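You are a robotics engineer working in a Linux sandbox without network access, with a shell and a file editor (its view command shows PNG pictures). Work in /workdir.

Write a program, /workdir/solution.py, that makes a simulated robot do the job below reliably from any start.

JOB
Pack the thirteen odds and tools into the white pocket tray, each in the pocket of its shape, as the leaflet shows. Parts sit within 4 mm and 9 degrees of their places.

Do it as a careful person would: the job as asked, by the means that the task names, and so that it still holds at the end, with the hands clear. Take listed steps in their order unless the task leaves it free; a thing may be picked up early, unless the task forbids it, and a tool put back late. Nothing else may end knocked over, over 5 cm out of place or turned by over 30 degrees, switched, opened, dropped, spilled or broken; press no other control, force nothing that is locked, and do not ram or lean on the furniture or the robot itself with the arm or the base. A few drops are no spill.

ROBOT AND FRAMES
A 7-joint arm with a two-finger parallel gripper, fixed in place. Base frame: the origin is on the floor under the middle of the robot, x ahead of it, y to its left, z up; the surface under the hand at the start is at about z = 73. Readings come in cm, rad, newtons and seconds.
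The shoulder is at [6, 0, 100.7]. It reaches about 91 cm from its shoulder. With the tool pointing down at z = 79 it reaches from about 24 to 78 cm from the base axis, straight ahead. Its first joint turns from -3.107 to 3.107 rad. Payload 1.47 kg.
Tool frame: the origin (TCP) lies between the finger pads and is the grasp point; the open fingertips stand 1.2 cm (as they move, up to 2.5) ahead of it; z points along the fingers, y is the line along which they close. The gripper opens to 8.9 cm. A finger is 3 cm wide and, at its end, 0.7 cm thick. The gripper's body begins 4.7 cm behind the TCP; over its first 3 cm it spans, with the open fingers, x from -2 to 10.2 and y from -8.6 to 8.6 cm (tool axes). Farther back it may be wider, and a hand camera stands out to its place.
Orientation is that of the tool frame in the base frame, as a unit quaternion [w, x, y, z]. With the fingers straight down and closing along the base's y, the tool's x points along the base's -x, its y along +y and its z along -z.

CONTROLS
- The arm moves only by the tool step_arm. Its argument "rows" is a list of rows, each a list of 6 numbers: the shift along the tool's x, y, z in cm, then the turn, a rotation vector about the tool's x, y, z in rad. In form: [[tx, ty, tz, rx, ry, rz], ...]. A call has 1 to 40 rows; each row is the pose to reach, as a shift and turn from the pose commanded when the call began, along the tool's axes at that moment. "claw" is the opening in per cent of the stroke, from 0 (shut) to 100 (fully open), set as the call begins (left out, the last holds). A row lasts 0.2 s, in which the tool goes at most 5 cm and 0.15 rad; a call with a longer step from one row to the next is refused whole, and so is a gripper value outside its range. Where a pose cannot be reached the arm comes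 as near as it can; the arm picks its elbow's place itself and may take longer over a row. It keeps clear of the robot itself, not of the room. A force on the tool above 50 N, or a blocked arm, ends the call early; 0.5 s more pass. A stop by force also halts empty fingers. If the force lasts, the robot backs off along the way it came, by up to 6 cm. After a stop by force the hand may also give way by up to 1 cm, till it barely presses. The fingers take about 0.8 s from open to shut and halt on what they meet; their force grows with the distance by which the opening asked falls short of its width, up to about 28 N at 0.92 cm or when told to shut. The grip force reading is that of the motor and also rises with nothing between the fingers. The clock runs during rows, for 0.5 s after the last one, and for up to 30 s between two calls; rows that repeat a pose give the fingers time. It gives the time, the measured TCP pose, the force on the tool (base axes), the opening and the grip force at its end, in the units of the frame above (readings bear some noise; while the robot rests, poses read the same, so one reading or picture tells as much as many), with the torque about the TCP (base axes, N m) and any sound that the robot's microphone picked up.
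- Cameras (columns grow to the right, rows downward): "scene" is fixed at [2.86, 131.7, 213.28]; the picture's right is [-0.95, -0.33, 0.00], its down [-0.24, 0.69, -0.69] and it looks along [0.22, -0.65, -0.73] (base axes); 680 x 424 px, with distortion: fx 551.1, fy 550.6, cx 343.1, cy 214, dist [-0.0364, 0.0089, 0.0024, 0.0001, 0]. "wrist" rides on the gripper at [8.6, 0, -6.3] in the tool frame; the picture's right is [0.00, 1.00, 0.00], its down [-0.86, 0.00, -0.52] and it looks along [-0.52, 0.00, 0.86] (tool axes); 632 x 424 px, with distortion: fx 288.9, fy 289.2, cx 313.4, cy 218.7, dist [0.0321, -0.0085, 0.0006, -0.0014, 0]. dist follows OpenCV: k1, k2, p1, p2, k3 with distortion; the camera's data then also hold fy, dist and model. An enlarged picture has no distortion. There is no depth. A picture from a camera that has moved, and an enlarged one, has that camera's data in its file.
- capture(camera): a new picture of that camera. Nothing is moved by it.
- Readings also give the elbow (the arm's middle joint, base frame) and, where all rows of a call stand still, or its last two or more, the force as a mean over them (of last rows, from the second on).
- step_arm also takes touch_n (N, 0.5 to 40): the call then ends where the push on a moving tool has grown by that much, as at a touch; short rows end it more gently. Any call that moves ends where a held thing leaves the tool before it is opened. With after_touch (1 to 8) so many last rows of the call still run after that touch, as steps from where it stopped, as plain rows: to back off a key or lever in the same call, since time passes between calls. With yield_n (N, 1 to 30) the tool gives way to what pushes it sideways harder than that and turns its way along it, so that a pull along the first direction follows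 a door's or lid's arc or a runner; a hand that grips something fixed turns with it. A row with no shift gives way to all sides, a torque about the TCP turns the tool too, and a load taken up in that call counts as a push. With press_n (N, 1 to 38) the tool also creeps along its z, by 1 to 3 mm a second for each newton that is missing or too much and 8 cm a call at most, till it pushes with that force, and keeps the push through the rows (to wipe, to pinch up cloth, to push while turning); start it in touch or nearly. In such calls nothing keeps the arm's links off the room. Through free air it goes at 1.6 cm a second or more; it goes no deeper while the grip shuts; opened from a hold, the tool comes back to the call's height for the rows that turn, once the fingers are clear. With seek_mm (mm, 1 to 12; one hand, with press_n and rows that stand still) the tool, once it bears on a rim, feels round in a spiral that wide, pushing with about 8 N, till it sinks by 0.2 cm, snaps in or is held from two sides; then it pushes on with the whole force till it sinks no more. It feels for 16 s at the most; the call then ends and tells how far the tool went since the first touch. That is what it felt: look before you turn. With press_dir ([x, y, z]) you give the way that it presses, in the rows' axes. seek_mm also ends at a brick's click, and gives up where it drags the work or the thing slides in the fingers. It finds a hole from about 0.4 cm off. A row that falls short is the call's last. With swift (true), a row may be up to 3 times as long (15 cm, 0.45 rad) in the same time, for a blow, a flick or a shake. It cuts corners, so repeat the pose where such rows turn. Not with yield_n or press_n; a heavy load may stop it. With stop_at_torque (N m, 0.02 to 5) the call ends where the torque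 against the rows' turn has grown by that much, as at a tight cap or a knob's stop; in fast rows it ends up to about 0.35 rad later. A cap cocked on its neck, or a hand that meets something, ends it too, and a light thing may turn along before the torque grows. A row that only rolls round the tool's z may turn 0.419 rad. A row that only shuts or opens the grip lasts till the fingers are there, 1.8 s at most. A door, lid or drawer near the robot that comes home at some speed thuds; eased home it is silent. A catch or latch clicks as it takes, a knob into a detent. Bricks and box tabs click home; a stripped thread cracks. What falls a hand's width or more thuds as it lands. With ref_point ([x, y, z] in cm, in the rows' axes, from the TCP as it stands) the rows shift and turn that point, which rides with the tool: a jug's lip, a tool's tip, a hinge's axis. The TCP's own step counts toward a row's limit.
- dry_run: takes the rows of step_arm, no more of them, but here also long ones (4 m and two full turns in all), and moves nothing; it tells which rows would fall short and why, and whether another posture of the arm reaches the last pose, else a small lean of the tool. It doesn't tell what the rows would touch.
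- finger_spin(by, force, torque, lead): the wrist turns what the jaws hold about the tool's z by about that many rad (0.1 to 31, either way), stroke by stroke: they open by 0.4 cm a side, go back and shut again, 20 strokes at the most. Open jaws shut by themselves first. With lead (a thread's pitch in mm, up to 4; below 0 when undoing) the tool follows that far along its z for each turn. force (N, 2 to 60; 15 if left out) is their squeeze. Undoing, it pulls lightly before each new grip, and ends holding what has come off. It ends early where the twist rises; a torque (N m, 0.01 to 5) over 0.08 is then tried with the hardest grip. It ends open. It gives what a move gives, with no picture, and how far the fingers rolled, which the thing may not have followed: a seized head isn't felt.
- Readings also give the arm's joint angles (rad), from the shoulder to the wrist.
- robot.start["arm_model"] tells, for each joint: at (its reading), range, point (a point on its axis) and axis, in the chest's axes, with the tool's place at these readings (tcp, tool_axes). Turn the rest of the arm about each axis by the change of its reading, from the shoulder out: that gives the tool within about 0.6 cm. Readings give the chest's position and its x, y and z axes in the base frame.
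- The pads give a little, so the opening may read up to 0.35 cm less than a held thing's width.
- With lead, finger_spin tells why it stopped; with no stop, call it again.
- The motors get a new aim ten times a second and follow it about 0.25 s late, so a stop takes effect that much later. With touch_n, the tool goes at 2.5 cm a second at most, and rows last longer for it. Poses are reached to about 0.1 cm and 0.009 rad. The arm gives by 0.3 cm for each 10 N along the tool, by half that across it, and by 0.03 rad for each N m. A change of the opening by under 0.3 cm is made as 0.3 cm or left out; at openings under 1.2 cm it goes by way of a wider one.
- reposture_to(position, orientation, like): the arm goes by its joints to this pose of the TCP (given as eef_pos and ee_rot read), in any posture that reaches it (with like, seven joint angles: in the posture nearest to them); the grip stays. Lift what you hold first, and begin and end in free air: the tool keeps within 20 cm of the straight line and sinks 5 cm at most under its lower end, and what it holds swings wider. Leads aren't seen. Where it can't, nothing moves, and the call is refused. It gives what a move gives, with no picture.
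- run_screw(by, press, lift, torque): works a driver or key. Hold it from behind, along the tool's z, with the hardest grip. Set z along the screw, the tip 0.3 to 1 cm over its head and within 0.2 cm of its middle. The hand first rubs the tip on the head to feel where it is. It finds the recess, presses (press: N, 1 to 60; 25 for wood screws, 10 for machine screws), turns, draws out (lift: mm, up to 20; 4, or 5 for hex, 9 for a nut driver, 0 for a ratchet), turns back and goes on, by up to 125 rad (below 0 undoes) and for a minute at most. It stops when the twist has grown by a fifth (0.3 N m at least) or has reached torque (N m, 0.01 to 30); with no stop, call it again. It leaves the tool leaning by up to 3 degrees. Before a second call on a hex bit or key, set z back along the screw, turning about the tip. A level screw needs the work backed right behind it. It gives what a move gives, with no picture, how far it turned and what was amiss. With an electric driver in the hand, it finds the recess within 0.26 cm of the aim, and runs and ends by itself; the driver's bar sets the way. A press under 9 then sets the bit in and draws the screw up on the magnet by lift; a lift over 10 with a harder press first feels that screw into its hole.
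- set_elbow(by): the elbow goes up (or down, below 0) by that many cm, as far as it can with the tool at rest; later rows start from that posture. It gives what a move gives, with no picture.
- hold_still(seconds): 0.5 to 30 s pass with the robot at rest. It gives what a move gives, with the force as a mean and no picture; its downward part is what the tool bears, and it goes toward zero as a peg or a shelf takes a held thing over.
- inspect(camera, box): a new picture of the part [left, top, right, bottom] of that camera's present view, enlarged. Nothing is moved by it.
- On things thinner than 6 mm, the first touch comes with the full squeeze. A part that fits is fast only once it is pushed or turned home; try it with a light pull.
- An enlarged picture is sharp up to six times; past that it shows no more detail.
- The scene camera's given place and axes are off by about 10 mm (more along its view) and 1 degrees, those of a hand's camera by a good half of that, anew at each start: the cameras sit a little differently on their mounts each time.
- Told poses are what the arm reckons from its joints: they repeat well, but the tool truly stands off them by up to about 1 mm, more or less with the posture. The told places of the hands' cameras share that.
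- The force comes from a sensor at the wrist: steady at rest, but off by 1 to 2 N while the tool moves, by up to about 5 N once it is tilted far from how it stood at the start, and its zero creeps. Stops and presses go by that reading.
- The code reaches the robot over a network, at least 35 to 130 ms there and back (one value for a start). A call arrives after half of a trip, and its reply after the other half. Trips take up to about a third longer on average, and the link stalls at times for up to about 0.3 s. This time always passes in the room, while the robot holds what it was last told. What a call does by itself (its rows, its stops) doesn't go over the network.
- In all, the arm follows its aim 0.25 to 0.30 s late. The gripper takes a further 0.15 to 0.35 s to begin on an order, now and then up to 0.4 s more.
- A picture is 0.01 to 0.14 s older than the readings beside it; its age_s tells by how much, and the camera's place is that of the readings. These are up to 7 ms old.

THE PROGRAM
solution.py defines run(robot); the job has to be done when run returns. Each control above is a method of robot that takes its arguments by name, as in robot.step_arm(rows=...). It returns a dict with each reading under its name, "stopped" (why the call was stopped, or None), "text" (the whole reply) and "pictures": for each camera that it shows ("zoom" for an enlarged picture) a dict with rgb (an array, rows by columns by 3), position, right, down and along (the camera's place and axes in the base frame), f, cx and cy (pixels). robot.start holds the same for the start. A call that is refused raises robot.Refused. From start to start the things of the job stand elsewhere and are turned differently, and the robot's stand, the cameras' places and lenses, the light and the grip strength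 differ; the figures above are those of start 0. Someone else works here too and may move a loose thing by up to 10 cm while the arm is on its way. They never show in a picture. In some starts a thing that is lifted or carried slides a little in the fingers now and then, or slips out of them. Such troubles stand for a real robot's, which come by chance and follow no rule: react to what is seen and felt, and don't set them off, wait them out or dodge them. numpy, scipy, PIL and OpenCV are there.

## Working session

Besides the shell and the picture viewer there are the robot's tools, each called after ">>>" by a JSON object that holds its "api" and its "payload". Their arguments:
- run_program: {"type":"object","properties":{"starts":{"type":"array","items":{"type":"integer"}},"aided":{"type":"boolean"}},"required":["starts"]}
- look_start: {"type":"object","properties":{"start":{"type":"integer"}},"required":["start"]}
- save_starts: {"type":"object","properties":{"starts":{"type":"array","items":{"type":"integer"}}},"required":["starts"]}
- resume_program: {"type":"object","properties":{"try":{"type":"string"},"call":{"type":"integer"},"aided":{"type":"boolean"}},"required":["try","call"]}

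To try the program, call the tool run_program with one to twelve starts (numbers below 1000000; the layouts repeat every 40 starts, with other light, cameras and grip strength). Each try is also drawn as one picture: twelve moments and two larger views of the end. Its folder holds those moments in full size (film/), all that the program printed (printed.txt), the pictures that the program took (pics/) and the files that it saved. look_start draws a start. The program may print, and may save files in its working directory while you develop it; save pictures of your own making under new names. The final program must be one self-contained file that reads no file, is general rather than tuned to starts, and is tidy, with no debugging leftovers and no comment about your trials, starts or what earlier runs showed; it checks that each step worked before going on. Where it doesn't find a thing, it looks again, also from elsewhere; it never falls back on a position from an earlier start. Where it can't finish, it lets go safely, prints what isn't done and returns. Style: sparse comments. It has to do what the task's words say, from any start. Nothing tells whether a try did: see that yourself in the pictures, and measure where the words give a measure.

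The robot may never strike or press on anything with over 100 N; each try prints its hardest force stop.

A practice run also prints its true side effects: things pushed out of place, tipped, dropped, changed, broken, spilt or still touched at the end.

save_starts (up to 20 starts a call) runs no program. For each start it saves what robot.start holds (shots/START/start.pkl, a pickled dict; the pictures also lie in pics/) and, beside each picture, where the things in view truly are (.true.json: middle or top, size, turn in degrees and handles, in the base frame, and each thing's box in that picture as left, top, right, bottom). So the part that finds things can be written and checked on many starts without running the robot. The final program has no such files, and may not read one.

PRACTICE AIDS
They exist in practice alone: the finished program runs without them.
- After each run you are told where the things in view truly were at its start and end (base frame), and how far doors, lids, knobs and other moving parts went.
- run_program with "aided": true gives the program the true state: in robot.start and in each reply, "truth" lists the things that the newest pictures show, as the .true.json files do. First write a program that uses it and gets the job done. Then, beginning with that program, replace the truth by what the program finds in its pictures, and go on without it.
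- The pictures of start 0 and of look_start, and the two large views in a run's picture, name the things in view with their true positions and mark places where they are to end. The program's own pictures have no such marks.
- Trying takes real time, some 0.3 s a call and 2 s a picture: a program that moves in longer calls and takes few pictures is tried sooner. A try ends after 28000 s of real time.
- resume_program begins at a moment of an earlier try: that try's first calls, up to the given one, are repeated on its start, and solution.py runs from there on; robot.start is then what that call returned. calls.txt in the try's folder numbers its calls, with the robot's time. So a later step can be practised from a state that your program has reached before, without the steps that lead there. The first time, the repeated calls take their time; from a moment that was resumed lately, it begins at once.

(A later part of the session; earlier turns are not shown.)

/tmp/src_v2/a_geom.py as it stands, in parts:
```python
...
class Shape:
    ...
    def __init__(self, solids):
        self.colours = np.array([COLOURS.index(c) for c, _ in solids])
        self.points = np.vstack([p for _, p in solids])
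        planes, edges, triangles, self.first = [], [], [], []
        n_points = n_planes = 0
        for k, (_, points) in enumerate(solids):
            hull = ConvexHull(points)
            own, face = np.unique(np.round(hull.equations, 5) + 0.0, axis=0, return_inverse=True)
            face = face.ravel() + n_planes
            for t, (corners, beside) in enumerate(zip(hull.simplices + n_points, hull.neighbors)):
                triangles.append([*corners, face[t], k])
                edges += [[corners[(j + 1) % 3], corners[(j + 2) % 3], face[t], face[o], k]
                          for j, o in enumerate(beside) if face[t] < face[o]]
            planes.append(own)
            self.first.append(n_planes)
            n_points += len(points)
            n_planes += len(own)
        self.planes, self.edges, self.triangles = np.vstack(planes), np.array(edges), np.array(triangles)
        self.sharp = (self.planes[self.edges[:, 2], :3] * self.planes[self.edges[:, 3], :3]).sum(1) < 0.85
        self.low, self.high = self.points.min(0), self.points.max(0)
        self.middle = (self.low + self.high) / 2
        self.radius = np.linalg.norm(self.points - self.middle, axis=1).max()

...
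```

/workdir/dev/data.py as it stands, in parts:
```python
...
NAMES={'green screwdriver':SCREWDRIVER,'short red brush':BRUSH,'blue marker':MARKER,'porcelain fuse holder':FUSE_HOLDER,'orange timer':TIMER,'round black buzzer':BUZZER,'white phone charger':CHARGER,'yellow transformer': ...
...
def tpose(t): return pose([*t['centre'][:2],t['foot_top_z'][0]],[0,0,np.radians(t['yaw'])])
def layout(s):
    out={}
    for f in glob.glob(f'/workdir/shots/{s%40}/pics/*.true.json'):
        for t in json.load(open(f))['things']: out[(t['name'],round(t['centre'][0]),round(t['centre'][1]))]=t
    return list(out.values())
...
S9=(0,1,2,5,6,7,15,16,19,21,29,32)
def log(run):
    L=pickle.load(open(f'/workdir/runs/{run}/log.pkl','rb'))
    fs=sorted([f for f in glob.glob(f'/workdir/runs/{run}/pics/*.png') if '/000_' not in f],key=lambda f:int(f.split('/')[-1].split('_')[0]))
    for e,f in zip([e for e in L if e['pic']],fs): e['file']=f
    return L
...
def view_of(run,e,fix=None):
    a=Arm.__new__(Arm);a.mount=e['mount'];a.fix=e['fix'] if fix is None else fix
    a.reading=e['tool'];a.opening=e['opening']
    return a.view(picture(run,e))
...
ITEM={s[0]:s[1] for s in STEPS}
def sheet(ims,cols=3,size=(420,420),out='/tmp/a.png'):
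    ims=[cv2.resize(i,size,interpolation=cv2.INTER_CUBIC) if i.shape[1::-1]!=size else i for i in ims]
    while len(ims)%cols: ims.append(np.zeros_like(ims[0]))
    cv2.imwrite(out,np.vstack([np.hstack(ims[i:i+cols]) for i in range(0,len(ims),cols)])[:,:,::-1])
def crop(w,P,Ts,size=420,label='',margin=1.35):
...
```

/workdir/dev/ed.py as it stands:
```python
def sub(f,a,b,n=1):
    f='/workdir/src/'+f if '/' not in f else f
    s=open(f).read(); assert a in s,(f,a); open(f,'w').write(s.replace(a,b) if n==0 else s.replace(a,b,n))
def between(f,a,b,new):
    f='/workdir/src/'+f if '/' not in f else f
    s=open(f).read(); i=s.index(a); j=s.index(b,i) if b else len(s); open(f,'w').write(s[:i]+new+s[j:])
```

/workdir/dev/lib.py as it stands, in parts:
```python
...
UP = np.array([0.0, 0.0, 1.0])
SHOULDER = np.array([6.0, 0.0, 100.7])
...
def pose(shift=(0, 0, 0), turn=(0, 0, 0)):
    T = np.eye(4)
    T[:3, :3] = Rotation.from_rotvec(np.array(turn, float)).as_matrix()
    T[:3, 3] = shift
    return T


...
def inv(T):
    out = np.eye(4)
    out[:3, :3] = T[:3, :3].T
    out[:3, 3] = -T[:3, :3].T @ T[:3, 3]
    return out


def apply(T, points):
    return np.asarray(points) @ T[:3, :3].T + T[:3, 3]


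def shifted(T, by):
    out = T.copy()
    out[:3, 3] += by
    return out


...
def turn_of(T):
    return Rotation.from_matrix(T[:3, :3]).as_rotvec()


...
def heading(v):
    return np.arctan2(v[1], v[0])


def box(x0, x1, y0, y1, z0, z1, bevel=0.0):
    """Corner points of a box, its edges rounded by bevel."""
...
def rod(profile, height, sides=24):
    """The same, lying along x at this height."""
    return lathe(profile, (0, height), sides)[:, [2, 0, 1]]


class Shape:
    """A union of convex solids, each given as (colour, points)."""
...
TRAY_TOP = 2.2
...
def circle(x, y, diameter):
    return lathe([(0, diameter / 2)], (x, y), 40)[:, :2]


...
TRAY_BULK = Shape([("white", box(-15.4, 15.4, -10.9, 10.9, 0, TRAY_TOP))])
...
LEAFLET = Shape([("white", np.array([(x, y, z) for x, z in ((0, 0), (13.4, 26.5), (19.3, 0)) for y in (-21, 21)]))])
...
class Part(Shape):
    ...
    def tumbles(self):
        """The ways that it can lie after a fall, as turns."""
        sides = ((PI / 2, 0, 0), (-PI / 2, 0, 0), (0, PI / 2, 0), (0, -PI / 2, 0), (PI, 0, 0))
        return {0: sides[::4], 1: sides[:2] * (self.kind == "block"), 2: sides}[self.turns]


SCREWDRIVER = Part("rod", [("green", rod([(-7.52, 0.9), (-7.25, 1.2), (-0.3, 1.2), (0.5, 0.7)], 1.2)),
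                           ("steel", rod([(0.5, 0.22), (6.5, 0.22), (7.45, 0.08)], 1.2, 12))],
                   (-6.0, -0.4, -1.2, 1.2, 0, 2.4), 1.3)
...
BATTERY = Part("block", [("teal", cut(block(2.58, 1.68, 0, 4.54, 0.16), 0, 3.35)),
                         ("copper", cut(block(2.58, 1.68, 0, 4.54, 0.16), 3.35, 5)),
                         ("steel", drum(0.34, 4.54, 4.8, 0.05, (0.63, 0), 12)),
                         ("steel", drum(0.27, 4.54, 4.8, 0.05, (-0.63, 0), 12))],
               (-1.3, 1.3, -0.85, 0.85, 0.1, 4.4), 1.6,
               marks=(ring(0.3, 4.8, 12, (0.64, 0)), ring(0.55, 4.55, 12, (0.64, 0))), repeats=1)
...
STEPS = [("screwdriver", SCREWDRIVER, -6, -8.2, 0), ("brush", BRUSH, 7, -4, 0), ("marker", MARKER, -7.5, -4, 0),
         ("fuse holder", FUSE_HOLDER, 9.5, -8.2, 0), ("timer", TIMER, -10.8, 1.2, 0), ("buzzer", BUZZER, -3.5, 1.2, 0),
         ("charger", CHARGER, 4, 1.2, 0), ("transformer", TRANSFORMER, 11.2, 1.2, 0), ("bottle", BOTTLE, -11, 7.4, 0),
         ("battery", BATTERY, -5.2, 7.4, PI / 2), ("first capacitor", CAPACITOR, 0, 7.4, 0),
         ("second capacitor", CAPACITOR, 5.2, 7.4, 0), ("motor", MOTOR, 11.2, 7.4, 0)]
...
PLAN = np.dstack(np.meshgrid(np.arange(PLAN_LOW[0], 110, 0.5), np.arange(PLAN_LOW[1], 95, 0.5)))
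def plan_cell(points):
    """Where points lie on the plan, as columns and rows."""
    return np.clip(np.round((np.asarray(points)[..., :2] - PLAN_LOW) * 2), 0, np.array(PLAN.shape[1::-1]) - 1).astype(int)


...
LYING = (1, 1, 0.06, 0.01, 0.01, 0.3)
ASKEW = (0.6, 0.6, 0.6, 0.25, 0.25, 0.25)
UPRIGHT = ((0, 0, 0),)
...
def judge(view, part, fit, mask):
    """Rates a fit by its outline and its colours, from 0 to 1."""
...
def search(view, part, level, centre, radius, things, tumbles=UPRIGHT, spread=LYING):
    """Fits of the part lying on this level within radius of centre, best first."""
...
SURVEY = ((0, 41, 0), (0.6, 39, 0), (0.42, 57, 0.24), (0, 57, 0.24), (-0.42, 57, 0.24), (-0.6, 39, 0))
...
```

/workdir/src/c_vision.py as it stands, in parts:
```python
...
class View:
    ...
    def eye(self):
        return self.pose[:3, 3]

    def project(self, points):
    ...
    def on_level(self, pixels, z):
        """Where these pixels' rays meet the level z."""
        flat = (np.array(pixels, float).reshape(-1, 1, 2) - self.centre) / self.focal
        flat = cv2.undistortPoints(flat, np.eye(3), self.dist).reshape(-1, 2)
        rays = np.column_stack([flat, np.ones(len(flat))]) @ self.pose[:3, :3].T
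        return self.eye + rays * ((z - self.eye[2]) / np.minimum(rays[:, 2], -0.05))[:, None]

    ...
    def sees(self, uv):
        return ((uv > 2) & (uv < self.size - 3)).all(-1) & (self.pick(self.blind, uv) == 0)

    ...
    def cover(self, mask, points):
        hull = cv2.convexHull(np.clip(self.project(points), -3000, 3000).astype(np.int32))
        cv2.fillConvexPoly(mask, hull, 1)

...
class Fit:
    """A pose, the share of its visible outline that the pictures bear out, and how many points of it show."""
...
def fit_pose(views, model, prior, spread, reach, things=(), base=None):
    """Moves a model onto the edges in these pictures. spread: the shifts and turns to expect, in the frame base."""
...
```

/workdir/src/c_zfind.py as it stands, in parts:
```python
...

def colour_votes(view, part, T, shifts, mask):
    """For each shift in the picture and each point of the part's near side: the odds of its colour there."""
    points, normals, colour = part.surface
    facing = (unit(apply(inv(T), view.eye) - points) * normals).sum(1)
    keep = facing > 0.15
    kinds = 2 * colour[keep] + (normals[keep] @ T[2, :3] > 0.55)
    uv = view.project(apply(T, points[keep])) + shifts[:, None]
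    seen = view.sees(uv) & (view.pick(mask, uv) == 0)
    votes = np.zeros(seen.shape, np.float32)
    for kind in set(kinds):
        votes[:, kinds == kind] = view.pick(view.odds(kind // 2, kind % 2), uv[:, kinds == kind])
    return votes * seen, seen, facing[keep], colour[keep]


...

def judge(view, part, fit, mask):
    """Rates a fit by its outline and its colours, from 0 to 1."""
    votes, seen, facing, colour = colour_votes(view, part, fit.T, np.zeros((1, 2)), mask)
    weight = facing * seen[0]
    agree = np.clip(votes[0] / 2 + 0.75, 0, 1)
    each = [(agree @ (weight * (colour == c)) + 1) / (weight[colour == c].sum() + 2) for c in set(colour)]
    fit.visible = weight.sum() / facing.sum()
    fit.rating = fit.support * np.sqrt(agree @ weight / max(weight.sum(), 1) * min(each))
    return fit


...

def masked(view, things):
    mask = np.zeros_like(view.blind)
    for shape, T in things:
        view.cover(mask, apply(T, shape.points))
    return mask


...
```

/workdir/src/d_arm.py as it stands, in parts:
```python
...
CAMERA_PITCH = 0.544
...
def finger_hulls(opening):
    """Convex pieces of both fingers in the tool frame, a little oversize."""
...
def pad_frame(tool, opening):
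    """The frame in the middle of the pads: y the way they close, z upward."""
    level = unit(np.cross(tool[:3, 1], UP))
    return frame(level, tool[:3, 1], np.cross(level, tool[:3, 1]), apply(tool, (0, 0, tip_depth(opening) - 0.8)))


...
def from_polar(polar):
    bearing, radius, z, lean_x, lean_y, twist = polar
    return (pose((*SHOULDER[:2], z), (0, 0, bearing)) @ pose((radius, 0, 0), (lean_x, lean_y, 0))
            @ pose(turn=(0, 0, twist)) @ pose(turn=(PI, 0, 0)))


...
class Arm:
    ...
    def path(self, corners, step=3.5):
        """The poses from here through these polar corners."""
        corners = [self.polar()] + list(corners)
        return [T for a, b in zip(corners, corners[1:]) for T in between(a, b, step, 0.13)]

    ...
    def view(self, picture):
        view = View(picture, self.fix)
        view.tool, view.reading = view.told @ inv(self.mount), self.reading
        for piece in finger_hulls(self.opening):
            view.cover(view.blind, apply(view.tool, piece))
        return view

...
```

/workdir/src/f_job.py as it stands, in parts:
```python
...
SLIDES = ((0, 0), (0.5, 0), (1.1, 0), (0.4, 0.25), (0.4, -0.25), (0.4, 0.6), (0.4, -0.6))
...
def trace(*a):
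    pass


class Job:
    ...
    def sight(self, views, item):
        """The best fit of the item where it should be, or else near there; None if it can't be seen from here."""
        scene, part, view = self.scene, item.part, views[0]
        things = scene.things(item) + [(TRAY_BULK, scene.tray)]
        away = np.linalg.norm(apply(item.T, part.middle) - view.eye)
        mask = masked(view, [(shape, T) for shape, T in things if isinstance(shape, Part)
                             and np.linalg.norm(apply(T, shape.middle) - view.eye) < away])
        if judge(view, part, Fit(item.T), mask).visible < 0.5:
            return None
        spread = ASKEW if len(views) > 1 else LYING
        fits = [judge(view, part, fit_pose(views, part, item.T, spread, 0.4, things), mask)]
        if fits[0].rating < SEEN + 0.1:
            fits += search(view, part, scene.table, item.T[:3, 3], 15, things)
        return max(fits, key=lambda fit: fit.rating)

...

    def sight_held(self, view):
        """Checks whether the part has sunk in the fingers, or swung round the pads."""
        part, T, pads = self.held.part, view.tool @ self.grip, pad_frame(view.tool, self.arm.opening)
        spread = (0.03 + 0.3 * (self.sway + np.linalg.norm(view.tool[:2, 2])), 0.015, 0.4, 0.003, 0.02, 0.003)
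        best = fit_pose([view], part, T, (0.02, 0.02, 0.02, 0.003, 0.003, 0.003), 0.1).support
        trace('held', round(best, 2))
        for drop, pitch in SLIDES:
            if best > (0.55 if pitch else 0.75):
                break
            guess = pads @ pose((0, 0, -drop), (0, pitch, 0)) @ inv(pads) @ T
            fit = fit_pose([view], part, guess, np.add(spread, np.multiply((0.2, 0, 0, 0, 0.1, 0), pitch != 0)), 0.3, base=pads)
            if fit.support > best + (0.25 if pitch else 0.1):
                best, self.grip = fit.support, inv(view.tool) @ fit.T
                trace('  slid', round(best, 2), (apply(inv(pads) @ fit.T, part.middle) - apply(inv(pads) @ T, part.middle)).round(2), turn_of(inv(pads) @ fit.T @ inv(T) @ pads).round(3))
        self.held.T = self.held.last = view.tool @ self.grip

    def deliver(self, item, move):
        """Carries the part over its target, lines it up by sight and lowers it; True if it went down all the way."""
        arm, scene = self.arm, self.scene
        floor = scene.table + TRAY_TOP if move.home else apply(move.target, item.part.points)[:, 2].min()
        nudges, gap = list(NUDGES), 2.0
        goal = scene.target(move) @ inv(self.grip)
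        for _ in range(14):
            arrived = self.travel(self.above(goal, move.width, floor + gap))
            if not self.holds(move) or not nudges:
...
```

View /tmp/a.png

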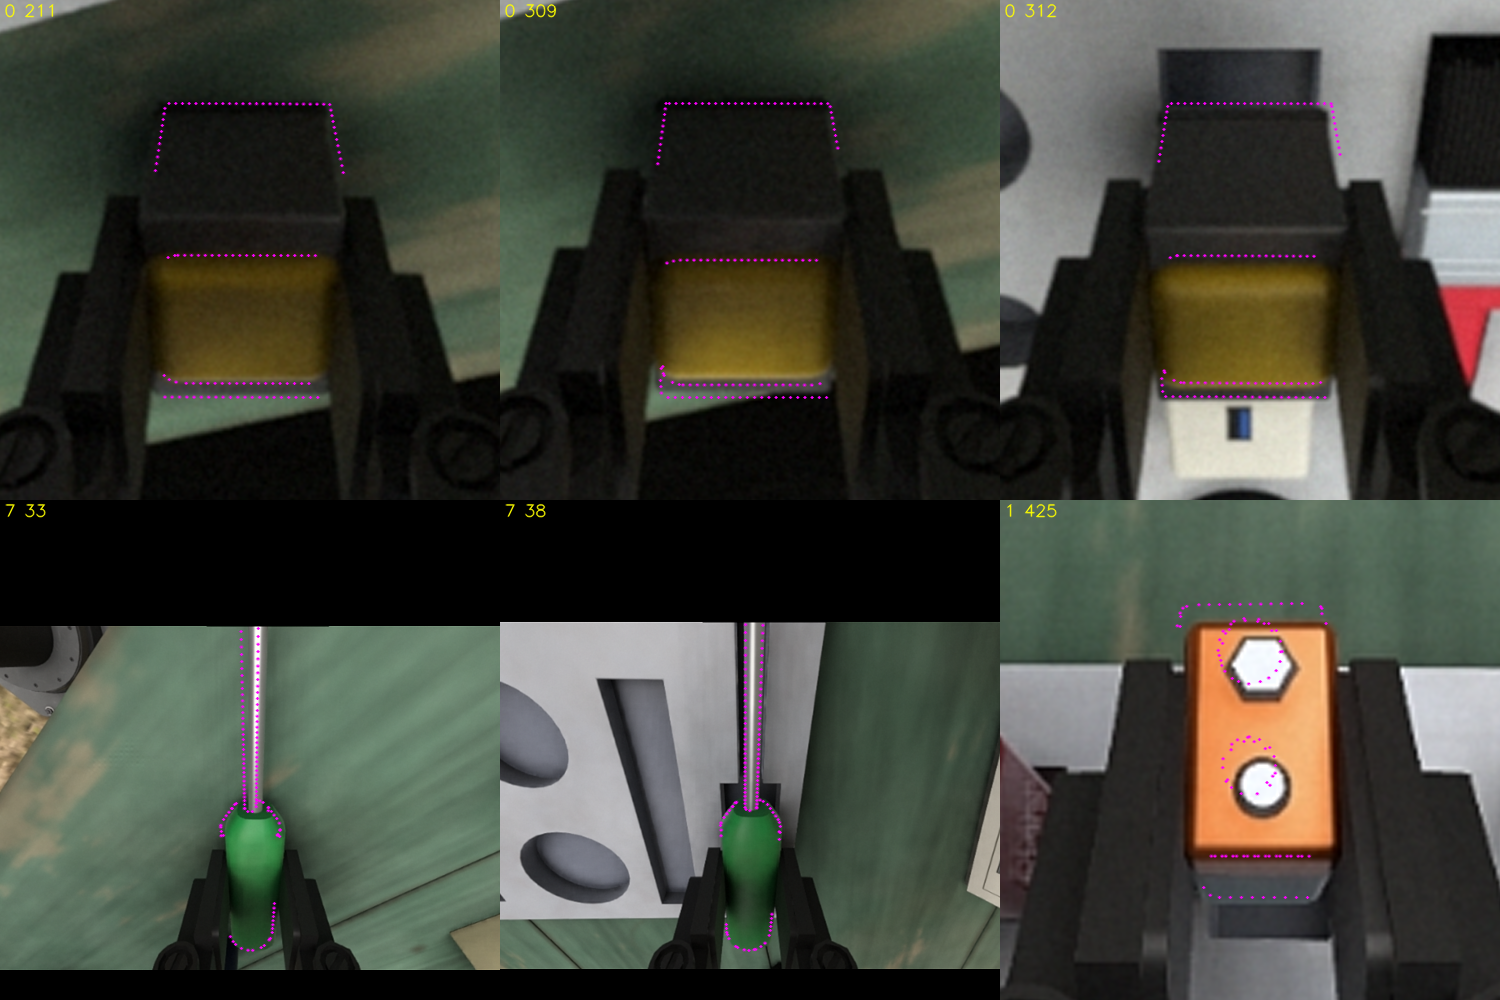

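```bash
cd /workdir && cat > /tmp/q.py <<'EOF'
import sys; sys.path.insert(0,'/workdir/dev')
from data import *
H=Shape([("green", rod([(-7.52, 0.9), (-7.25, 1.2), (-0.3, 1.2), (0.5, 0.7)], 1.2))])
class Hd(Part):
    def outline(self,eye,focal,count):
        p,a,c=Shape.outline(self,eye,focal,count*2);k=p[:,0]<0.52
        return p[k],a[k],c[:,k]
import copy
S2=copy.copy(SCREWDRIVER);S2.__class__=Hd
out={}
for r in ['011_start0','011_start1','011_start7']+[f'009_start{s}' for s in S9]:
    for e in log(r):
        if 'mount' not in e: continue
        if r.startswith('011') and e['n']<23: continue
        ts=[t for t in e['out'].get('truth') or () if t['name']=='green screwdriver' and t['tilt']<=1]
        if not ts: continue
        t=ts[0];w=view_of(r,e)
        if r.startswith('009'): continue
        T=pose(turn=(0,0,np.radians(t['yaw'])));T=shifted(T,t['centre']-apply(T,SCREWDRIVER.middle))
        d=np.linalg.norm(t['centre']-w.eye)
        if d>35 or w.sees(w.project(apply(T,SCREWDRIVER.surface[0]))).mean()<.5: continue
        kind='held' if 2<e['opening']<2.6 and d<14 else 'seated' if abs(t['centre'][2]-75.1)<.15 else 'lying'
        th=[]
        if kind=='seated':
            tr=[x for x in e['out']['truth'] if 'tray' in x['name']]
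            if not tr: continue
            th=[(TRAY_BULK,tpose(tr[0]))]
        row=[]
        for P in (SCREWDRIVER,S2):
            f=fit_pose([w],P,T,(.15,.15,.06,.005,.005,.02),.25,th);g=fit_pose([w],P,T,ASKEW,.4,th)
            row+=[f.support,np.linalg.norm((f.T-T)[:3,3]),abs(turn_of(f.T@inv(T))[2]),g.support,np.linalg.norm((g.T-T)[:3,3])]
        out.setdefault((kind,r[-1]),[]).append(row)
for k,v in sorted(out.items()): print(k,len(v),np.percentile(v,10,0)[[0,5]].round(2),np.median(v,0).round(3))
EOF
python /tmp/q.py
```

```text
('held', '7') 21 [0.29 0.57] [0.49  0.08  0.005 0.605 0.855 0.618 0.148 0.008 0.66  0.287]
('lying', '0') 5 [0.51 0.55] [0.639 0.068 0.007 0.674 0.372 0.668 0.078 0.022 0.657 0.341]
('lying', '1') 3 [0.68 0.69] [0.722 0.062 0.011 0.774 0.267 0.707 0.107 0.002 0.718 0.194]
('lying', '7') 31 [0.42 0.54] [0.522 0.093 0.01  0.609 0.286 0.751 0.136 0.005 0.776 0.304]
('seated', '0') 37 [0.79 0.8 ] [0.854 0.13  0.008 0.676 0.515 0.854 0.125 0.008 0.837 0.419]
('seated', '1') 27 [0.62 0.71] [0.864 0.216 0.008 0.707 0.37  0.877 0.202 0.008 0.872 0.31 ]
('seated', '7') 4 [0.6 0.6] [0.703 0.2   0.004 0.639 0.675 0.703 0.2   0.004 0.753 0.705]
```

```bash
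cd /workdir && cat > /tmp/e3.py <<'EOF'
import sys; sys.path.insert(0,'/workdir/dev')
from ed import *
f='a_geom.py'
sub(f,'''            face = face.ravel() + n_planes
''','''            face = face.ravel() + n_planes
            stout = np.sort(np.ptp(points, axis=0))[1] > 0.5  # thin shafts glint, so their edges mislead
''')
sub(f,'if face[t] < face[o]]','if stout and face[t] < face[o]]')
f='f_job.py'
between(f,'    def sight_held(','    def deliver(','''    def sight_held(self, view):
        """Checks whether the part has sunk in the fingers, or swung round the pads."""
        part, T, pads = self.held.part, view.tool @ self.grip, pad_frame(view.tool, self.arm.opening)
        aside = 0.03 + 0.3 * (self.sway + np.linalg.norm(view.tool[:2, 2]))
        best = fit_pose([view], part, T, (0.03, 0.02, 0.02, 0.003, 0.005, 0.003), 0.1).support
        trace('held', round(best, 2))
        for drop, pitch in SLIDES:
            if best > (0.42 if pitch else 0.75):
                break
            guess = pads @ pose((0, 0, -drop), (0, pitch, 0)) @ inv(pads) @ T
            spread = (aside + 0.2, 0.015, 0.4, 0.003, 0.12, 0.003) if pitch else (aside, 0.015, 0.4, 0.003, 0.015, 0.003)
            fit = fit_pose([view], part, guess, spread, 0.3, base=pads)
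            sunk = (apply(T, part.middle) - apply(fit.T, part.middle))[2]
            if fit.support > best + 0.25 or fit.support > best + 0.1 and sunk > 0.12 and not pitch:
                best, self.grip = fit.support, inv(view.tool) @ fit.T
                trace('  slid', round(best, 2), (apply(inv(pads) @ fit.T, part.middle) - apply(inv(pads) @ T, part.middle)).round(2), turn_of(inv(pads) @ fit.T @ inv(T) @ pads).round(3))
        self.held.T = self.held.last = view.tool @ self.grip

''')
EOF
python /tmp/e3.py && ./build.sh && python dev/t_held.py 011_start0 011_start1 011_start7 | grep -v "^0 .* transformer err.*held 0...\?$"
```

```text
0 61 brush err [ 0.28 -0.1  -0.11] held 0.75
0 248 transformer err [-0.31 -0.14  0.17] in hand 0.56 153 [ 0.09 -0.01 -0.07] [-0.    -0.005  0.001]
0 264 transformer err [-0.36 -0.14  0.11] held 0.38|  slid 0.64 [-0.04 -0.   -0.02] [-0.     0.038  0.   ]
0 309 transformer err [-0.41 -0.1   0.2 ] in hand 0.41 154 [ 0.13 -0.02 -0.05] [ 0.    -0.003  0.001]
0 314 transformer err [-0.34 -0.14  0.36] held 0.39|  slid 0.72 [-0.13 -0.    0.12] [-0.    -0.173  0.   ]
0 320 transformer err [-0.93 -0.15 -0.16] held 0.34|  slid 0.6 [-0.6   0.01 -0.45] [ 0.001  0.664 -0.   ]
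0 328 transformer err [-0.74 -0.14 -0.86] held 0.31|  slid 0.75 [ 0.19 -0.   -0.67] [0.    0.267 0.   ]
0 362 transformer err [-0.31 -0.09  0.18] in hand 0.47 153 [ 0.09 -0.01 -0.05] [ 0.    -0.002  0.001]
0 370 transformer err [-0.1  -0.13  0.1 ] held 0.47|  slid 0.79 [ 0.13 -0.01 -0.14] [-0.001  0.034  0.002]
0 372 transformer err [-0.08 -0.11 -0.06] held 0.44|  slid 0.74 [0.11 0.   0.03] [ 0.    -0.072 -0.   ]
0 390 transformer err [-0.33 -0.12  0.21] in hand 0.45 153 [ 0.12 -0.02 -0.05] [-0.    -0.003  0.001]
0 393 transformer err [-0.15 -0.12  0.52] held 0.21|  slid 0.42 [-0.   -0.01 -0.21] [-0.     0.004  0.001]
0 395 transformer err [-0.15 -0.12  0.4 ] held 0.4|  slid 0.57 [ 0.01 -0.   -0.14] [-0.     0.048  0.   ]
0 397 transformer err [-0.12 -0.13  0.25] held 0.35|  slid 0.61 [ 0.01 -0.   -0.09] [ 0.001  0.03  -0.001]
0 402 transformer err [ 0.23 -0.16 -0.01] held 0.7|  slid 0.85 [ 0.49  0.01 -0.15] [ 0.002 -0.047 -0.001]
0 449 transformer err [-0.27 -0.1   0.17] in hand 0.57 155 [ 0.07  0.   -0.08] [-0.    -0.004  0.001]
0 482 bottle err [-0.15 -0.06 -0.02] held 0.57|  slid 0.74 [-0.03 -0.01 -0.27] [ 0.001 -0.    -0.   ]
0 513 battery err [ 0.02  0.15 -0.05] held 0.27|  slid 0.76 [-0.    0.   -0.19] [ 0.    -0.002 -0.   ]
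1 108 fuse holder err [0.06 0.   0.02] held 0.08|  slid 0.93 [-0.03  0.   -0.31] [-0.001  0.006  0.   ]
1 425 battery err [-0.03  0.03 -0.64] held 0.42|  slid 0.57 [-0.25  0.   -0.52] [-0.    -0.018  0.001]
1 431 battery err [-0.09  0.1  -0.62] held 0.57
1 433 battery err [-0.12  0.05 -0.6 ] held 0.55
7 347 marker err [ 0.05  0.   -0.08] held 0.69|  slid 0.84 [ 0.   -0.01 -0.18] [-0.    -0.001 -0.   ]
7 424 buzzer err [ 0.08 -0.14  0.03] held 0.21|  slid 0.78 [-0.03 -0.   -0.25] [-0.    -0.004 -0.   ]
7 477 transformer err [-0.03 -0.05 -0.06] held 0.54|  slid 0.8 [ 0.03 -0.   -0.06] [-0.001 -0.043  0.001]
7 498 bottle err [ 0.3  -0.03 -0.1 ] in hand 0.7 128 [-0.05  0.    0.06] [-0.001 -0.     0.   ]
screwdriver 72 rms new/old [0.11 0.1  0.07 0.32 0.1  0.42] support [0.41 0.53 0.57]
brush 9 rms new/old [0.13 0.08 0.09 0.1  0.09 0.09] support [0.58  0.668 0.74 ]
marker 9 rms new/old [0.07 0.07 0.06 0.07 0.07 0.07] support [0.69  0.826 0.86 ]
fuse holder 9 rms new/old [0.09 0.05 0.03 0.09 0.06 0.04] support [0.08  0.898 0.93 ]
timer 9 rms new/old [0.07 0.06 0.05 0.07 0.07 0.06] support [0.65  0.718 0.81 ]
buzzer 9 rms new/old [0.13 0.11 0.06 0.13 0.11 0.07] support [0.21  0.658 0.73 ]
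charger 9 rms new/old [0.1  0.07 0.08 0.1  0.07 0.08] support [0.83  0.876 0.89 ]
transformer 67 rms new/old [0.34 0.12 0.3  0.47 0.17 0.49] support [0.21 0.47 0.62]
bottle 9 rms new/old [0.16 0.04 0.1  0.21 0.04 0.14] support [0.57  0.642 0.7  ]
battery 15 rms new/old [0.09 0.08 0.29 0.26 0.11 0.48] support [0.27  0.562 0.675]
first capacitor 10 rms new/old [0.11 0.11 0.06 0.11 0.11 0.05] support [0.81  0.838 0.85 ]
second capacitor 9 rms new/old [0.09 0.06 0.06 0.09 0.07 0.05] support [0.7  0.77 0.8 ]
motor 9 rms new/old [0.07 0.07 0.06 0.08 0.07 0.06] support [0.77  0.818 0.84 ]
```

```bash
cd /workdir && cat > dev/t_lying.py <<'EOF'
"""error and rating of close sightings of lying parts"""
import sys; sys.path.insert(0,'/workdir/dev')
from data import *
out={}
rng=np.random.default_rng(0)
for r in sys.argv[1:]:
    for e in log(r):
        for st in e.get('steps',()):
            if st[0]!='refresh' or len(st[1])<2 or not st[1][1] or 'mount' not in e: continue
            name=st[1][1];P=ITEM[name];T0=st[2]['items'][name][0]
            ts=[t for t in e['out'].get('truth') or () if NAMES.get(t['name']) is P and t['tilt']==0 and t['foot_top_z'][0]==73]
            if not ts or T0 is None: continue
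            t=min(ts,key=lambda t:np.linalg.norm(t['centre']-T0[:3,3]));w=view_of(r,e)
            T=pose(turn=(0,0,np.radians(t['yaw'])));T=shifted(T,np.r_[t['centre'][:2]-apply(T,P.middle)[:2],st[2]['tray'][2,3]])
            w.cover(w.known,apply(st[2]['tray'],TRAY_BULK.points))
            f=judge(w,P,fit_pose([w],P,shifted(T,np.r_[rng.normal(0,.12,2),0]),LYING,.4),w.blind)
            err=(f.T-T)[:3,3]@pad_frame(w.tool,3)[:3,:3]
            out.setdefault(name.split()[-1],[]).append([*err,f.support,f.rating])
            if np.linalg.norm(err)>.25: print(r,e['n'],name,err.round(2),round(f.support,2),round(f.rating,2))
for k,v in out.items(): v=np.array(v);print(k,len(v),'mean',v.mean(0).round(2),'sd',v[:,:3].std(0).round(2),'min',v[:,3:].min(0).round(2))
EOF
python dev/t_lying.py 011_start0 011_start1 011_start7
```

```text
011_start0 125 timer [-0.24 -0.07  0.05] 0.8 0.65
011_start0 153 buzzer [ 0.17 -0.21 -0.01] 0.85 0.82
screwdriver 24 mean [-0.    0.05  0.02  0.77  0.73] sd [0.09 0.1  0.06] min [0.56 0.49]
brush 6 mean [ 0.03 -0.02 -0.01  0.73  0.66] sd [0.05 0.08 0.03] min [0.64 0.52]
marker 6 mean [-0.06  0.03 -0.    0.91  0.78] sd [0.02 0.02 0.02] min [0.89 0.58]
holder 6 mean [ 0.04 -0.02 -0.02  0.94  0.76] sd [0.11 0.03 0.01] min [0.9  0.61]
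timer 9 mean [-0.07 -0.03  0.04  0.85  0.73] sd [0.12 0.03 0.02] min [0.8  0.65]
buzzer 6 mean [ 0.11 -0.07 -0.02  0.86  0.82] sd [0.06 0.09 0.03] min [0.73 0.69]
charger 9 mean [-0.06 -0.07  0.04  0.87  0.8 ] sd [0.06 0.04 0.03] min [0.85 0.78]
transformer 21 mean [-0.09 -0.08  0.01  0.83  0.78] sd [0.03 0.04 0.01] min [0.78 0.72]
battery 9 mean [-0.07 -0.   -0.01  0.82  0.72] sd [0.04 0.06 0.01] min [0.77 0.64]
capacitor 18 mean [ 0.04  0.04 -0.03  0.91  0.88] sd [0.09 0.08 0.03] min [0.81 0.79]
motor 6 mean [-0.01 -0.01 -0.    0.81  0.73] sd [0.06 0.09 0.01] min [0.74 0.66]
bottle 4 mean [ 0.05 -0.01 -0.05  0.89  0.87] sd [0.04 0.03 0.01] min [0.87 0.84]
```

```bash
cd /workdir && cat > /tmp/q.py <<'EOF'
import sys; sys.path.insert(0,'/workdir/dev')
from data import *
last=None
for e in log('011_start7'):
    for t in e['out'].get('truth') or ():
        if t['name']=='green screwdriver':
            k=(t['tilt'],t['foot_top_z'][0])
            if e['n']>630 and k!=last: print(e['n'],t)
            last=k
EOF
python /tmp/q.py; cat > dev/t_seated.py <<'EOF'
import sys; sys.path.insert(0,'/workdir/dev')
from data import *
out={}
for r in sys.argv[1:]:
    L=[e for e in log(r) if 'mount' in e]
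    for i,e in enumerate(L):
        sts=[st for st in e.get('steps',()) if st[0]=='seated']
        if not sts: continue
        st=sts[-1][3];W=[view_of(r,L[i-1]),view_of(r,e)];tray=st['tray']
        for w in W: w.cover(w.known,apply(tray,TRAY_BULK.points))
        for name,P,x,y,turn in STEPS:
            seat=tray@pose((x,y,TRAY_TOP-P.depth),(0,0,turn))
            ts=[t for t in e['out']['truth']+L[i-1]['out']['truth'] if NAMES.get(t['name']) is P and np.linalg.norm(t['centre']-apply(seat,P.middle))<.5]
            if name not in [s[1][1] for s in sts] and (ts or np.linalg.norm((seat-W[0].tool)[:2,3])>7): continue
            th=[(ITEM[k],T) for k,(T,p) in st['items'].items() if T is not None and k!=name]+[(TRAY_BULK,tray)]
            f=fit_pose(W,P,seat,(0.1,0.1,0.05,0.005,0.005,0.03),.25,th)
            g=max((fit_pose(W,P,shifted(seat,z*UP),ASKEW,.5,th) for z in (0,.6*P.depth)),key=lambda f:f.support)
            out.setdefault((name.split()[-1],bool(ts)),[]).append([f.support,g.support-f.support,f.seen])
for k,v in sorted(out.items()): v=np.array(v);print(k,len(v),'tight',np.percentile(v[:,0],[0,50,100]).round(2),'gain',np.percentile(v[:,1],[50,100]).round(2),'seen',v[:,2].min())
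EOF
python dev/t_seated.py 011_start0 011_start1 011_start7
```

```text
682 {'name': 'green screwdriver', 'centre': [63.1, 41.7, 78.1], 'size': [15.0, 2.4, 2.4], 'yaw': 126.0, 'tilt': 0, 'foot_top_z': [76.9, 79.4]}
684 {'name': 'green screwdriver', 'centre': [63.1, 41.8, 76.9], 'size': [15.0, 2.4, 2.4], 'yaw': 126.0, 'tilt': 0, 'foot_top_z': [75.6, 78.1]}
686 {'name': 'green screwdriver', 'centre': [63.0, 41.7, 76.8], 'size': [15.0, 2.4, 2.4], 'yaw': 126.0, 'tilt': 0, 'foot_top_z': [75.5, 78.0]}
687 {'name': 'green screwdriver', 'centre': [63.0, 41.7, 75.7], 'size': [15.0, 2.4, 2.4], 'yaw': 126.0, 'tilt': 0, 'foot_top_z': [74.5, 76.9]}
688 {'name': 'green screwdriver', 'centre': [63.0, 41.7, 75.1], 'size': [15.0, 2.4, 2.4], 'yaw': 126.0, 'tilt': 0, 'foot_top_z': [73.9, 76.3]}
('battery', False) 8 tight [0.   0.03 0.07] gain [0.06 0.09] seen 192.0
('battery', True) 8 tight [0.7  0.77 0.82] gain [0.01 0.06] seen 371.0
('bottle', False) 3 tight [0.   0.08 0.1 ] gain [0.05 0.08] seen 297.0
('bottle', True) 9 tight [0.74 0.76 0.83] gain [0.   0.03] seen 252.0
('brush', True) 9 tight [0.63 0.74 0.76] gain [0.03 0.21] seen 227.0
('buzzer', False) 3 tight [0.18 0.22 0.23] gain [0.11 0.31] seen 145.0
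('buzzer', True) 9 tight [0.7  0.73 0.77] gain [0.04 0.08] seen 338.0
('capacitor', False) 9 tight [0.05 0.09 0.13] gain [0.1  0.21] seen 230.0
('capacitor', True) 18 tight [0.83 0.89 0.93] gain [0.   0.02] seen 267.0
('charger', False) 3 tight [0.05 0.11 0.27] gain [0.33 0.35] seen 101.0
('charger', True) 9 tight [0.73 0.85 0.9 ] gain [0.   0.04] seen 287.0
('holder', False) 3 tight [0.24 0.25 0.38] gain [0.22 0.23] seen 395.0
('holder', True) 9 tight [0.85 0.87 0.89] gain [0.01 0.06] seen 221.0
('marker', False) 2 tight [0.38 0.44 0.49] gain [0.05 0.1 ] seen 216.0
('marker', True) 9 tight [0.71 0.83 0.88] gain [0.02 0.1 ] seen 242.0
('motor', False) 5 tight [0.06 0.07 0.12] gain [0.19 0.24] seen 171.0
('motor', True) 9 tight [0.63 0.75 0.81] gain [0.04 0.09] seen 130.0
('screwdriver', False) 1 tight [0. 0. 0.] gain [0. 0.] seen 208.0
('screwdriver', True) 8 tight [0.8  0.82 0.85] gain [0.02 0.05] seen 136.0
('timer', False) 3 tight [0.06 0.06 0.07] gain [0.01 0.02] seen 311.0
('timer', True) 9 tight [0.75 0.84 0.92] gain [0.01 0.05] seen 478.0
('transformer', False) 5 tight [0.01 0.16 0.21] gain [0.11 0.14] seen 225.0
('transformer', True) 8 tight [0.74 0.84 0.91] gain [0.01 0.07] seen 173.0
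```

```bash
cd /workdir && cat > /tmp/e4.py <<'EOF'
import sys; sys.path.insert(0,'/workdir/dev')
from ed import *
f='c_zfind.py'
sub(f,'def colour_votes(view, part, T, shifts, mask):','def colour_votes(view, part, T, shifts, mask, floor=0.0):')
sub(f,'keep = facing > 0.15','keep = (facing > 0.15) & (apply(T, points)[:, 2] > floor)')
sub(f,'''def judge(view, part, fit, mask):
    """Rates a fit by its outline and its colours, from 0 to 1."""
    votes, seen, facing, colour = colour_votes(view, part, fit.T, np.zeros((1, 2)), mask)''','''def judge(view, part, fit, mask, floor=0.0):
    """Rates a fit by its outline and its colours above the level floor, from 0 to 1."""
    votes, seen, facing, colour = colour_votes(view, part, fit.T, np.zeros((1, 2)), mask, floor)''')
sub(f,'min(each))','min(each, default=0))')
sub(f,'weight.sum() / facing.sum()\n','weight.sum() / max(facing.sum(), 1)\n')
sub(f,'''def masked(view, things):
    mask = np.zeros_like(view.blind)
    for shape, T in things:
        view.cover(mask, apply(T, shape.points))
    return mask
''','''def masked(view, things, before=None):
    """The pixels that these things cover; with before, only the parts that are nearer than that point."""
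    mask = np.zeros_like(view.blind)
    for shape, T in things:
        if before is None or (isinstance(shape, Part) and
                              np.linalg.norm(apply(T, shape.middle) - view.eye) < np.linalg.norm(before - view.eye)):
            view.cover(mask, apply(T, shape.points))
    return mask
''')
f='f_job.py'
between(f,'        away = np.linalg.norm(apply(item.T','        if judge(view, part, Fit(item.T)','''        mask = masked(view, things, apply(item.T, part.middle))
''')
sub('/workdir/dev/t_seated.py',"append([f.support,g.support-f.support,f.seen])","append([f.support,g.support-f.support,f.seen,*[max(judge(w,P,h,masked(w,th,apply(h.T,P.middle)),tray[2,3]+TRAY_TOP).rating for w in W) for h in (f,g)]])")
sub('/workdir/dev/t_seated.py',"'seen',v[:,2].min()","'rating',np.percentile(v[:,3],[0,50,100]).round(2),'loose',np.percentile(v[:,4],[0,50,100]).round(2)")
EOF
python /tmp/e4.py && ./build.sh && python dev/t_seated.py 011_start0 011_start1 011_start7
```

```text
('battery', False) 8 tight [0.   0.03 0.07] gain [0.06 0.09] rating [0.   0.   0.02] loose [0.   0.01 0.04]
('battery', True) 8 tight [0.7  0.77 0.82] gain [0.01 0.06] rating [0.58 0.68 0.75] loose [0.57 0.69 0.74]
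('bottle', False) 3 tight [0.   0.08 0.1 ] gain [0.05 0.08] rating [0.   0.01 0.06] loose [0.   0.03 0.12]
('bottle', True) 9 tight [0.74 0.76 0.83] gain [0.   0.03] rating [0.7  0.73 0.8 ] loose [0.71 0.75 0.8 ]
('brush', True) 9 tight [0.63 0.74 0.76] gain [0.03 0.21] rating [0.62 0.72 0.74] loose [0.65 0.76 0.88]
('buzzer', False) 3 tight [0.18 0.22 0.23] gain [0.11 0.31] rating [0.16 0.21 0.23] loose [0.31 0.34 0.4 ]
('buzzer', True) 9 tight [0.7  0.73 0.77] gain [0.04 0.08] rating [0.69 0.72 0.75] loose [0.71 0.77 0.79]
('capacitor', False) 9 tight [0.05 0.09 0.13] gain [0.1  0.21] rating [0.04 0.08 0.13] loose [0.11 0.14 0.21]
('capacitor', True) 18 tight [0.83 0.89 0.93] gain [0.   0.02] rating [0.81 0.88 0.92] loose [0.82 0.89 0.92]
('charger', False) 3 tight [0.05 0.11 0.27] gain [0.33 0.35] rating [0.04 0.09 0.26] loose [0.27 0.36 0.44]
('charger', True) 9 tight [0.73 0.85 0.9 ] gain [0.   0.04] rating [0.69 0.81 0.85] loose [0.72 0.81 0.84]
('holder', False) 3 tight [0.24 0.25 0.38] gain [0.22 0.23] rating [0.05 0.06 0.16] loose [0.09 0.14 0.2 ]
('holder', True) 9 tight [0.85 0.87 0.89] gain [0.01 0.06] rating [0.75 0.8  0.83] loose [0.66 0.81 0.88]
('marker', False) 2 tight [0.38 0.44 0.49] gain [0.05 0.1 ] rating [0.13 0.2  0.27] loose [0.14 0.21 0.29]
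('marker', True) 9 tight [0.71 0.83 0.88] gain [0.02 0.1 ] rating [0.7  0.82 0.87] loose [0.79 0.84 0.89]
('motor', False) 5 tight [0.06 0.07 0.12] gain [0.19 0.24] rating [0.04 0.05 0.09] loose [0.06 0.18 0.2 ]
('motor', True) 9 tight [0.63 0.75 0.81] gain [0.04 0.09] rating [0.57 0.68 0.72] loose [0.63 0.71 0.74]
('screwdriver', False) 1 tight [0. 0. 0.] gain [0. 0.] rating [0. 0. 0.] loose [0. 0. 0.]
('screwdriver', True) 8 tight [0.8  0.82 0.85] gain [0.02 0.05] rating [0.74 0.78 0.81] loose [0.62 0.79 0.84]
('timer', False) 3 tight [0.06 0.06 0.07] gain [0.01 0.02] rating [0.01 0.01 0.02] loose [0.01 0.02 0.02]
('timer', True) 9 tight [0.75 0.84 0.92] gain [0.01 0.05] rating [0.72 0.8  0.85] loose [0.74 0.83 0.86]
('transformer', False) 5 tight [0.01 0.16 0.21] gain [0.11 0.14] rating [0.   0.02 0.02] loose [0.01 0.02 0.05]
('transformer', True) 8 tight [0.74 0.84 0.91] gain [0.01 0.07] rating [0.72 0.81 0.89] loose [0.77 0.84 0.89]
```

```bash
cd /workdir && cat > /tmp/q.py <<'EOF'
import sys,time; sys.path.insert(0,'/workdir/dev')
from data import *
r='011_start1';L=log(r);st=[s for e in L if e['n']==278 for s in e['steps']][-1][3]
th=[(ITEM[k],T) for k,(T,p) in st['items'].items() if T is not None]+[(TRAY_BULK,st['tray']),(LEAFLET,st['leaflet'])]
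ims=[]
for e in L:
    if 278<e['n']<305 and 'mount' in e:
        w=view_of(r,e);w.cover(w.known,apply(st['tray'],TRAY_BULK.points));w.cover(w.known,apply(st['leaflet'],LEAFLET.points))
        t=[t for t in e['out']['truth'] if t['name']=='teal block battery']
        t0=time.time();fits=search(w,BATTERY,73,w.on_level([w.centre],73)[0],42,th,UPRIGHT+BATTERY.tumbles())
        print(e['n'],t and (t[0]['centre'],t[0]['tilt']),round(time.time()-t0,1),[(round(f.rating,2),round(f.support,2),apply(f.T,BATTERY.middle).round(1),f.T[2,:3].round(0)) for f in fits[:2]])
        if t:
            T=shifted(pose(),t[0]['centre']-BATTERY.middle);ims.append(crop(w,BATTERY,[T],300,e['n'],2.5))
sheet(ims,4,(300,300))
EOF
python /tmp/q.py
```

```text
282 ([43.0, 4.6, 74.3], 90) 1.6 []
285 ([43.0, 4.6, 74.3], 90) 1.5 []
288 ([43.0, 4.6, 74.3], 90) 1.4 []
291 ([43.0, 4.6, 74.3], 90) 1.5 [(np.float64(0.52), 0.78, array([42.9,  4.7, 74.3]), array([-1.,  0., -0.])), (np.float64(0.46), 0.81, array([42.9,  4.7, 74.3]), array([ 1., -0., -0.]))]
294 ([43.0, 4.6, 74.3], 90) 1.5 []
297 ([43.0, 4.6, 74.3], 90) 1.5 []
300 ([43.0, 4.6, 74.3], 90) 1.5 []
303 ([43.0, 4.6, 74.3], 90) 1.5 []
```

View /tmp/a.png

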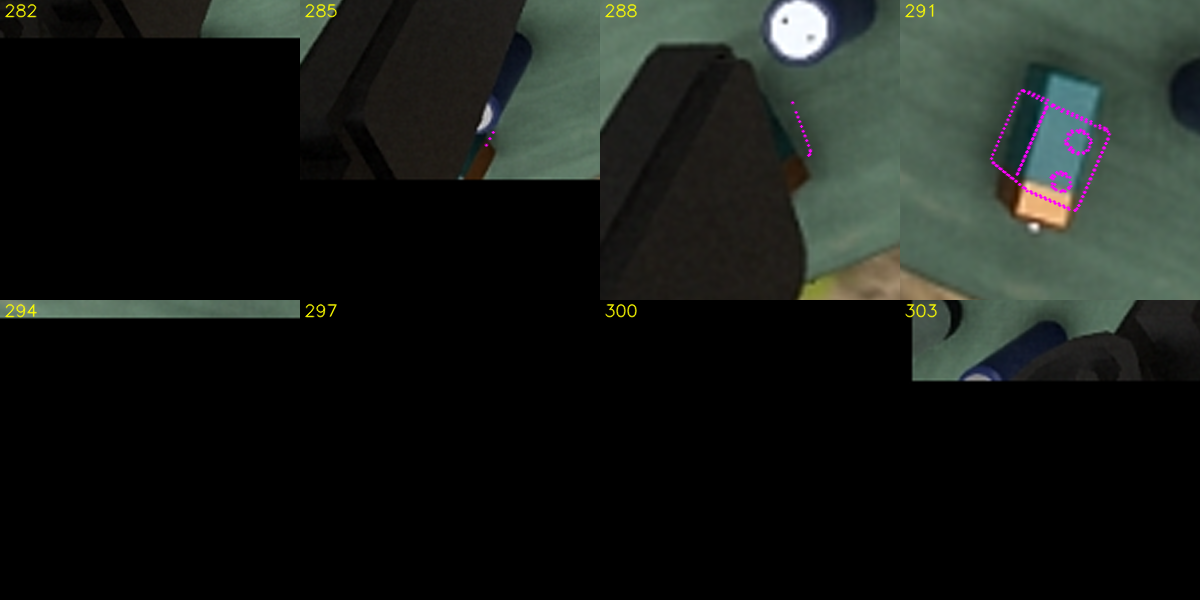

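```bash
cd /workdir && cat > dev/t_cover.py <<'EOF'
import sys; sys.path.insert(0,'/workdir/dev')
from data import *
e=[e for e in log('011_start1') if e['n']==291][0];w0=view_of('011_start1',e)
def cover(stations,opening):
    n=np.zeros(PLAN.shape[:2])
    for T in stations:
        w=view_of('011_start1',e);w.pose=T@e['mount'];w.blind[:]=0
        for h in finger_hulls(opening): w.cover(w.blind,apply(T,h))
        ok=np.mean([w.sees(w.project(np.dstack([PLAN+d[:2],np.full(n.shape,73+d[2])]))) for d in box(-2,2,-2,2,0,3)],0)>.8
        n+=ok&(np.linalg.norm(PLAN-w.eye[:2],axis=2)<42)
    return n
def station(b,r,lean,h=32): return from_polar([b,r,73+h,0,-CAMERA_PITCH-lean,0])
pts=[];
for s in range(40):
    L=layout(s);tr=[t for t in L if 'tray' in t['name']][0];b=heading(tr['centre']-SHOULDER)
    pts+=[apply(pose(SHOULDER)@pose(turn=(0,0,-b))@pose(-SHOULDER),t['centre'])[:2] for t in L if t['name'] in NAMES]
pts=np.array(pts);c=plan_cell(pts)
def show(stations,opening,label):
    n=cover(stations,opening);im=np.array([(0,0,0),(200,60,60),(200,200,60),(60,200,60),(60,160,200)],np.uint8)[np.minimum(n,4).astype(int)]
    for p in c: cv2.circle(im,tuple(p),1,(255,255,255),-1)
    print(label,np.bincount(np.minimum(n[c[:,1],c[:,0]],4).astype(int)));return im
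if __name__=='__main__':
    S=[station(*s) for s in SURVEY]
    ims=[show(S,8.9,'open'),show(S,0,'shut'),show(S[:1],8.9,'one open'),show(S[:1],0,'one shut'),show([station(0,45,-.2,22)],8.9,'near')]
    sheet(ims,5,(300,400))
EOF
python dev/t_cover.py
```

```text
open [  4  97 122 165 128]
shut [ 35  37 190 123 131]
one open [110 406]
one shut [102 414]
near [330 186]
```

View /tmp/a.png

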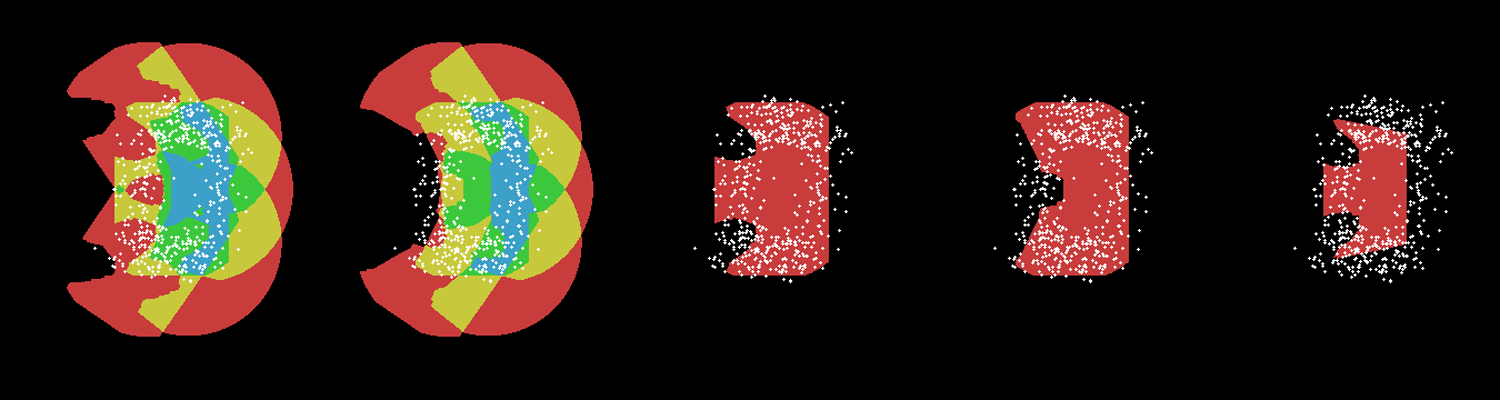

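```bash
cd /workdir && cat > /tmp/q.py <<'EOF'
import sys; sys.path.insert(0,'/workdir/dev')
from t_cover import *
A=[(0,41,0),(0.25,36,-.45),(0.75,40,-.3),(0.42,57,.2),(0,57,.24),(-.42,57,.2),(-.75,40,-.3),(-.25,36,-.45)]
B=[(0,41,0),(0.35,38,-.4),(0.9,42,-.3),(0.5,55,.15),(0,57,.24),(-.5,55,.15),(-.9,42,-.3),(-.35,38,-.4)]
ims=[show([station(*s) for s in S],8.9,'') for S in (A,B)]
ims.append(show([station(1.3*s[0],*s[1:],26) for s in A],8.9,'low'))
ims.append(show([station(0,45,-.3,26)],8.9,'near'))
ims.append(show([station(b,r,-.3,26) for b,r in ((0,49),(.15,41),(-.15,41))],8.9,'near'))
for im in ims[3:]: cv2.circle(im,tuple(plan_cell((51,0))),20,(255,0,255),1)
sheet(ims,5,(300,400))
EOF
python /tmp/q.py
```

```text
 [  5  12  63 283 153]
 [  0   9  63 275 169]
low [  2  72 152 228  62]
near [265 251]
near [167 105 117 127]
```

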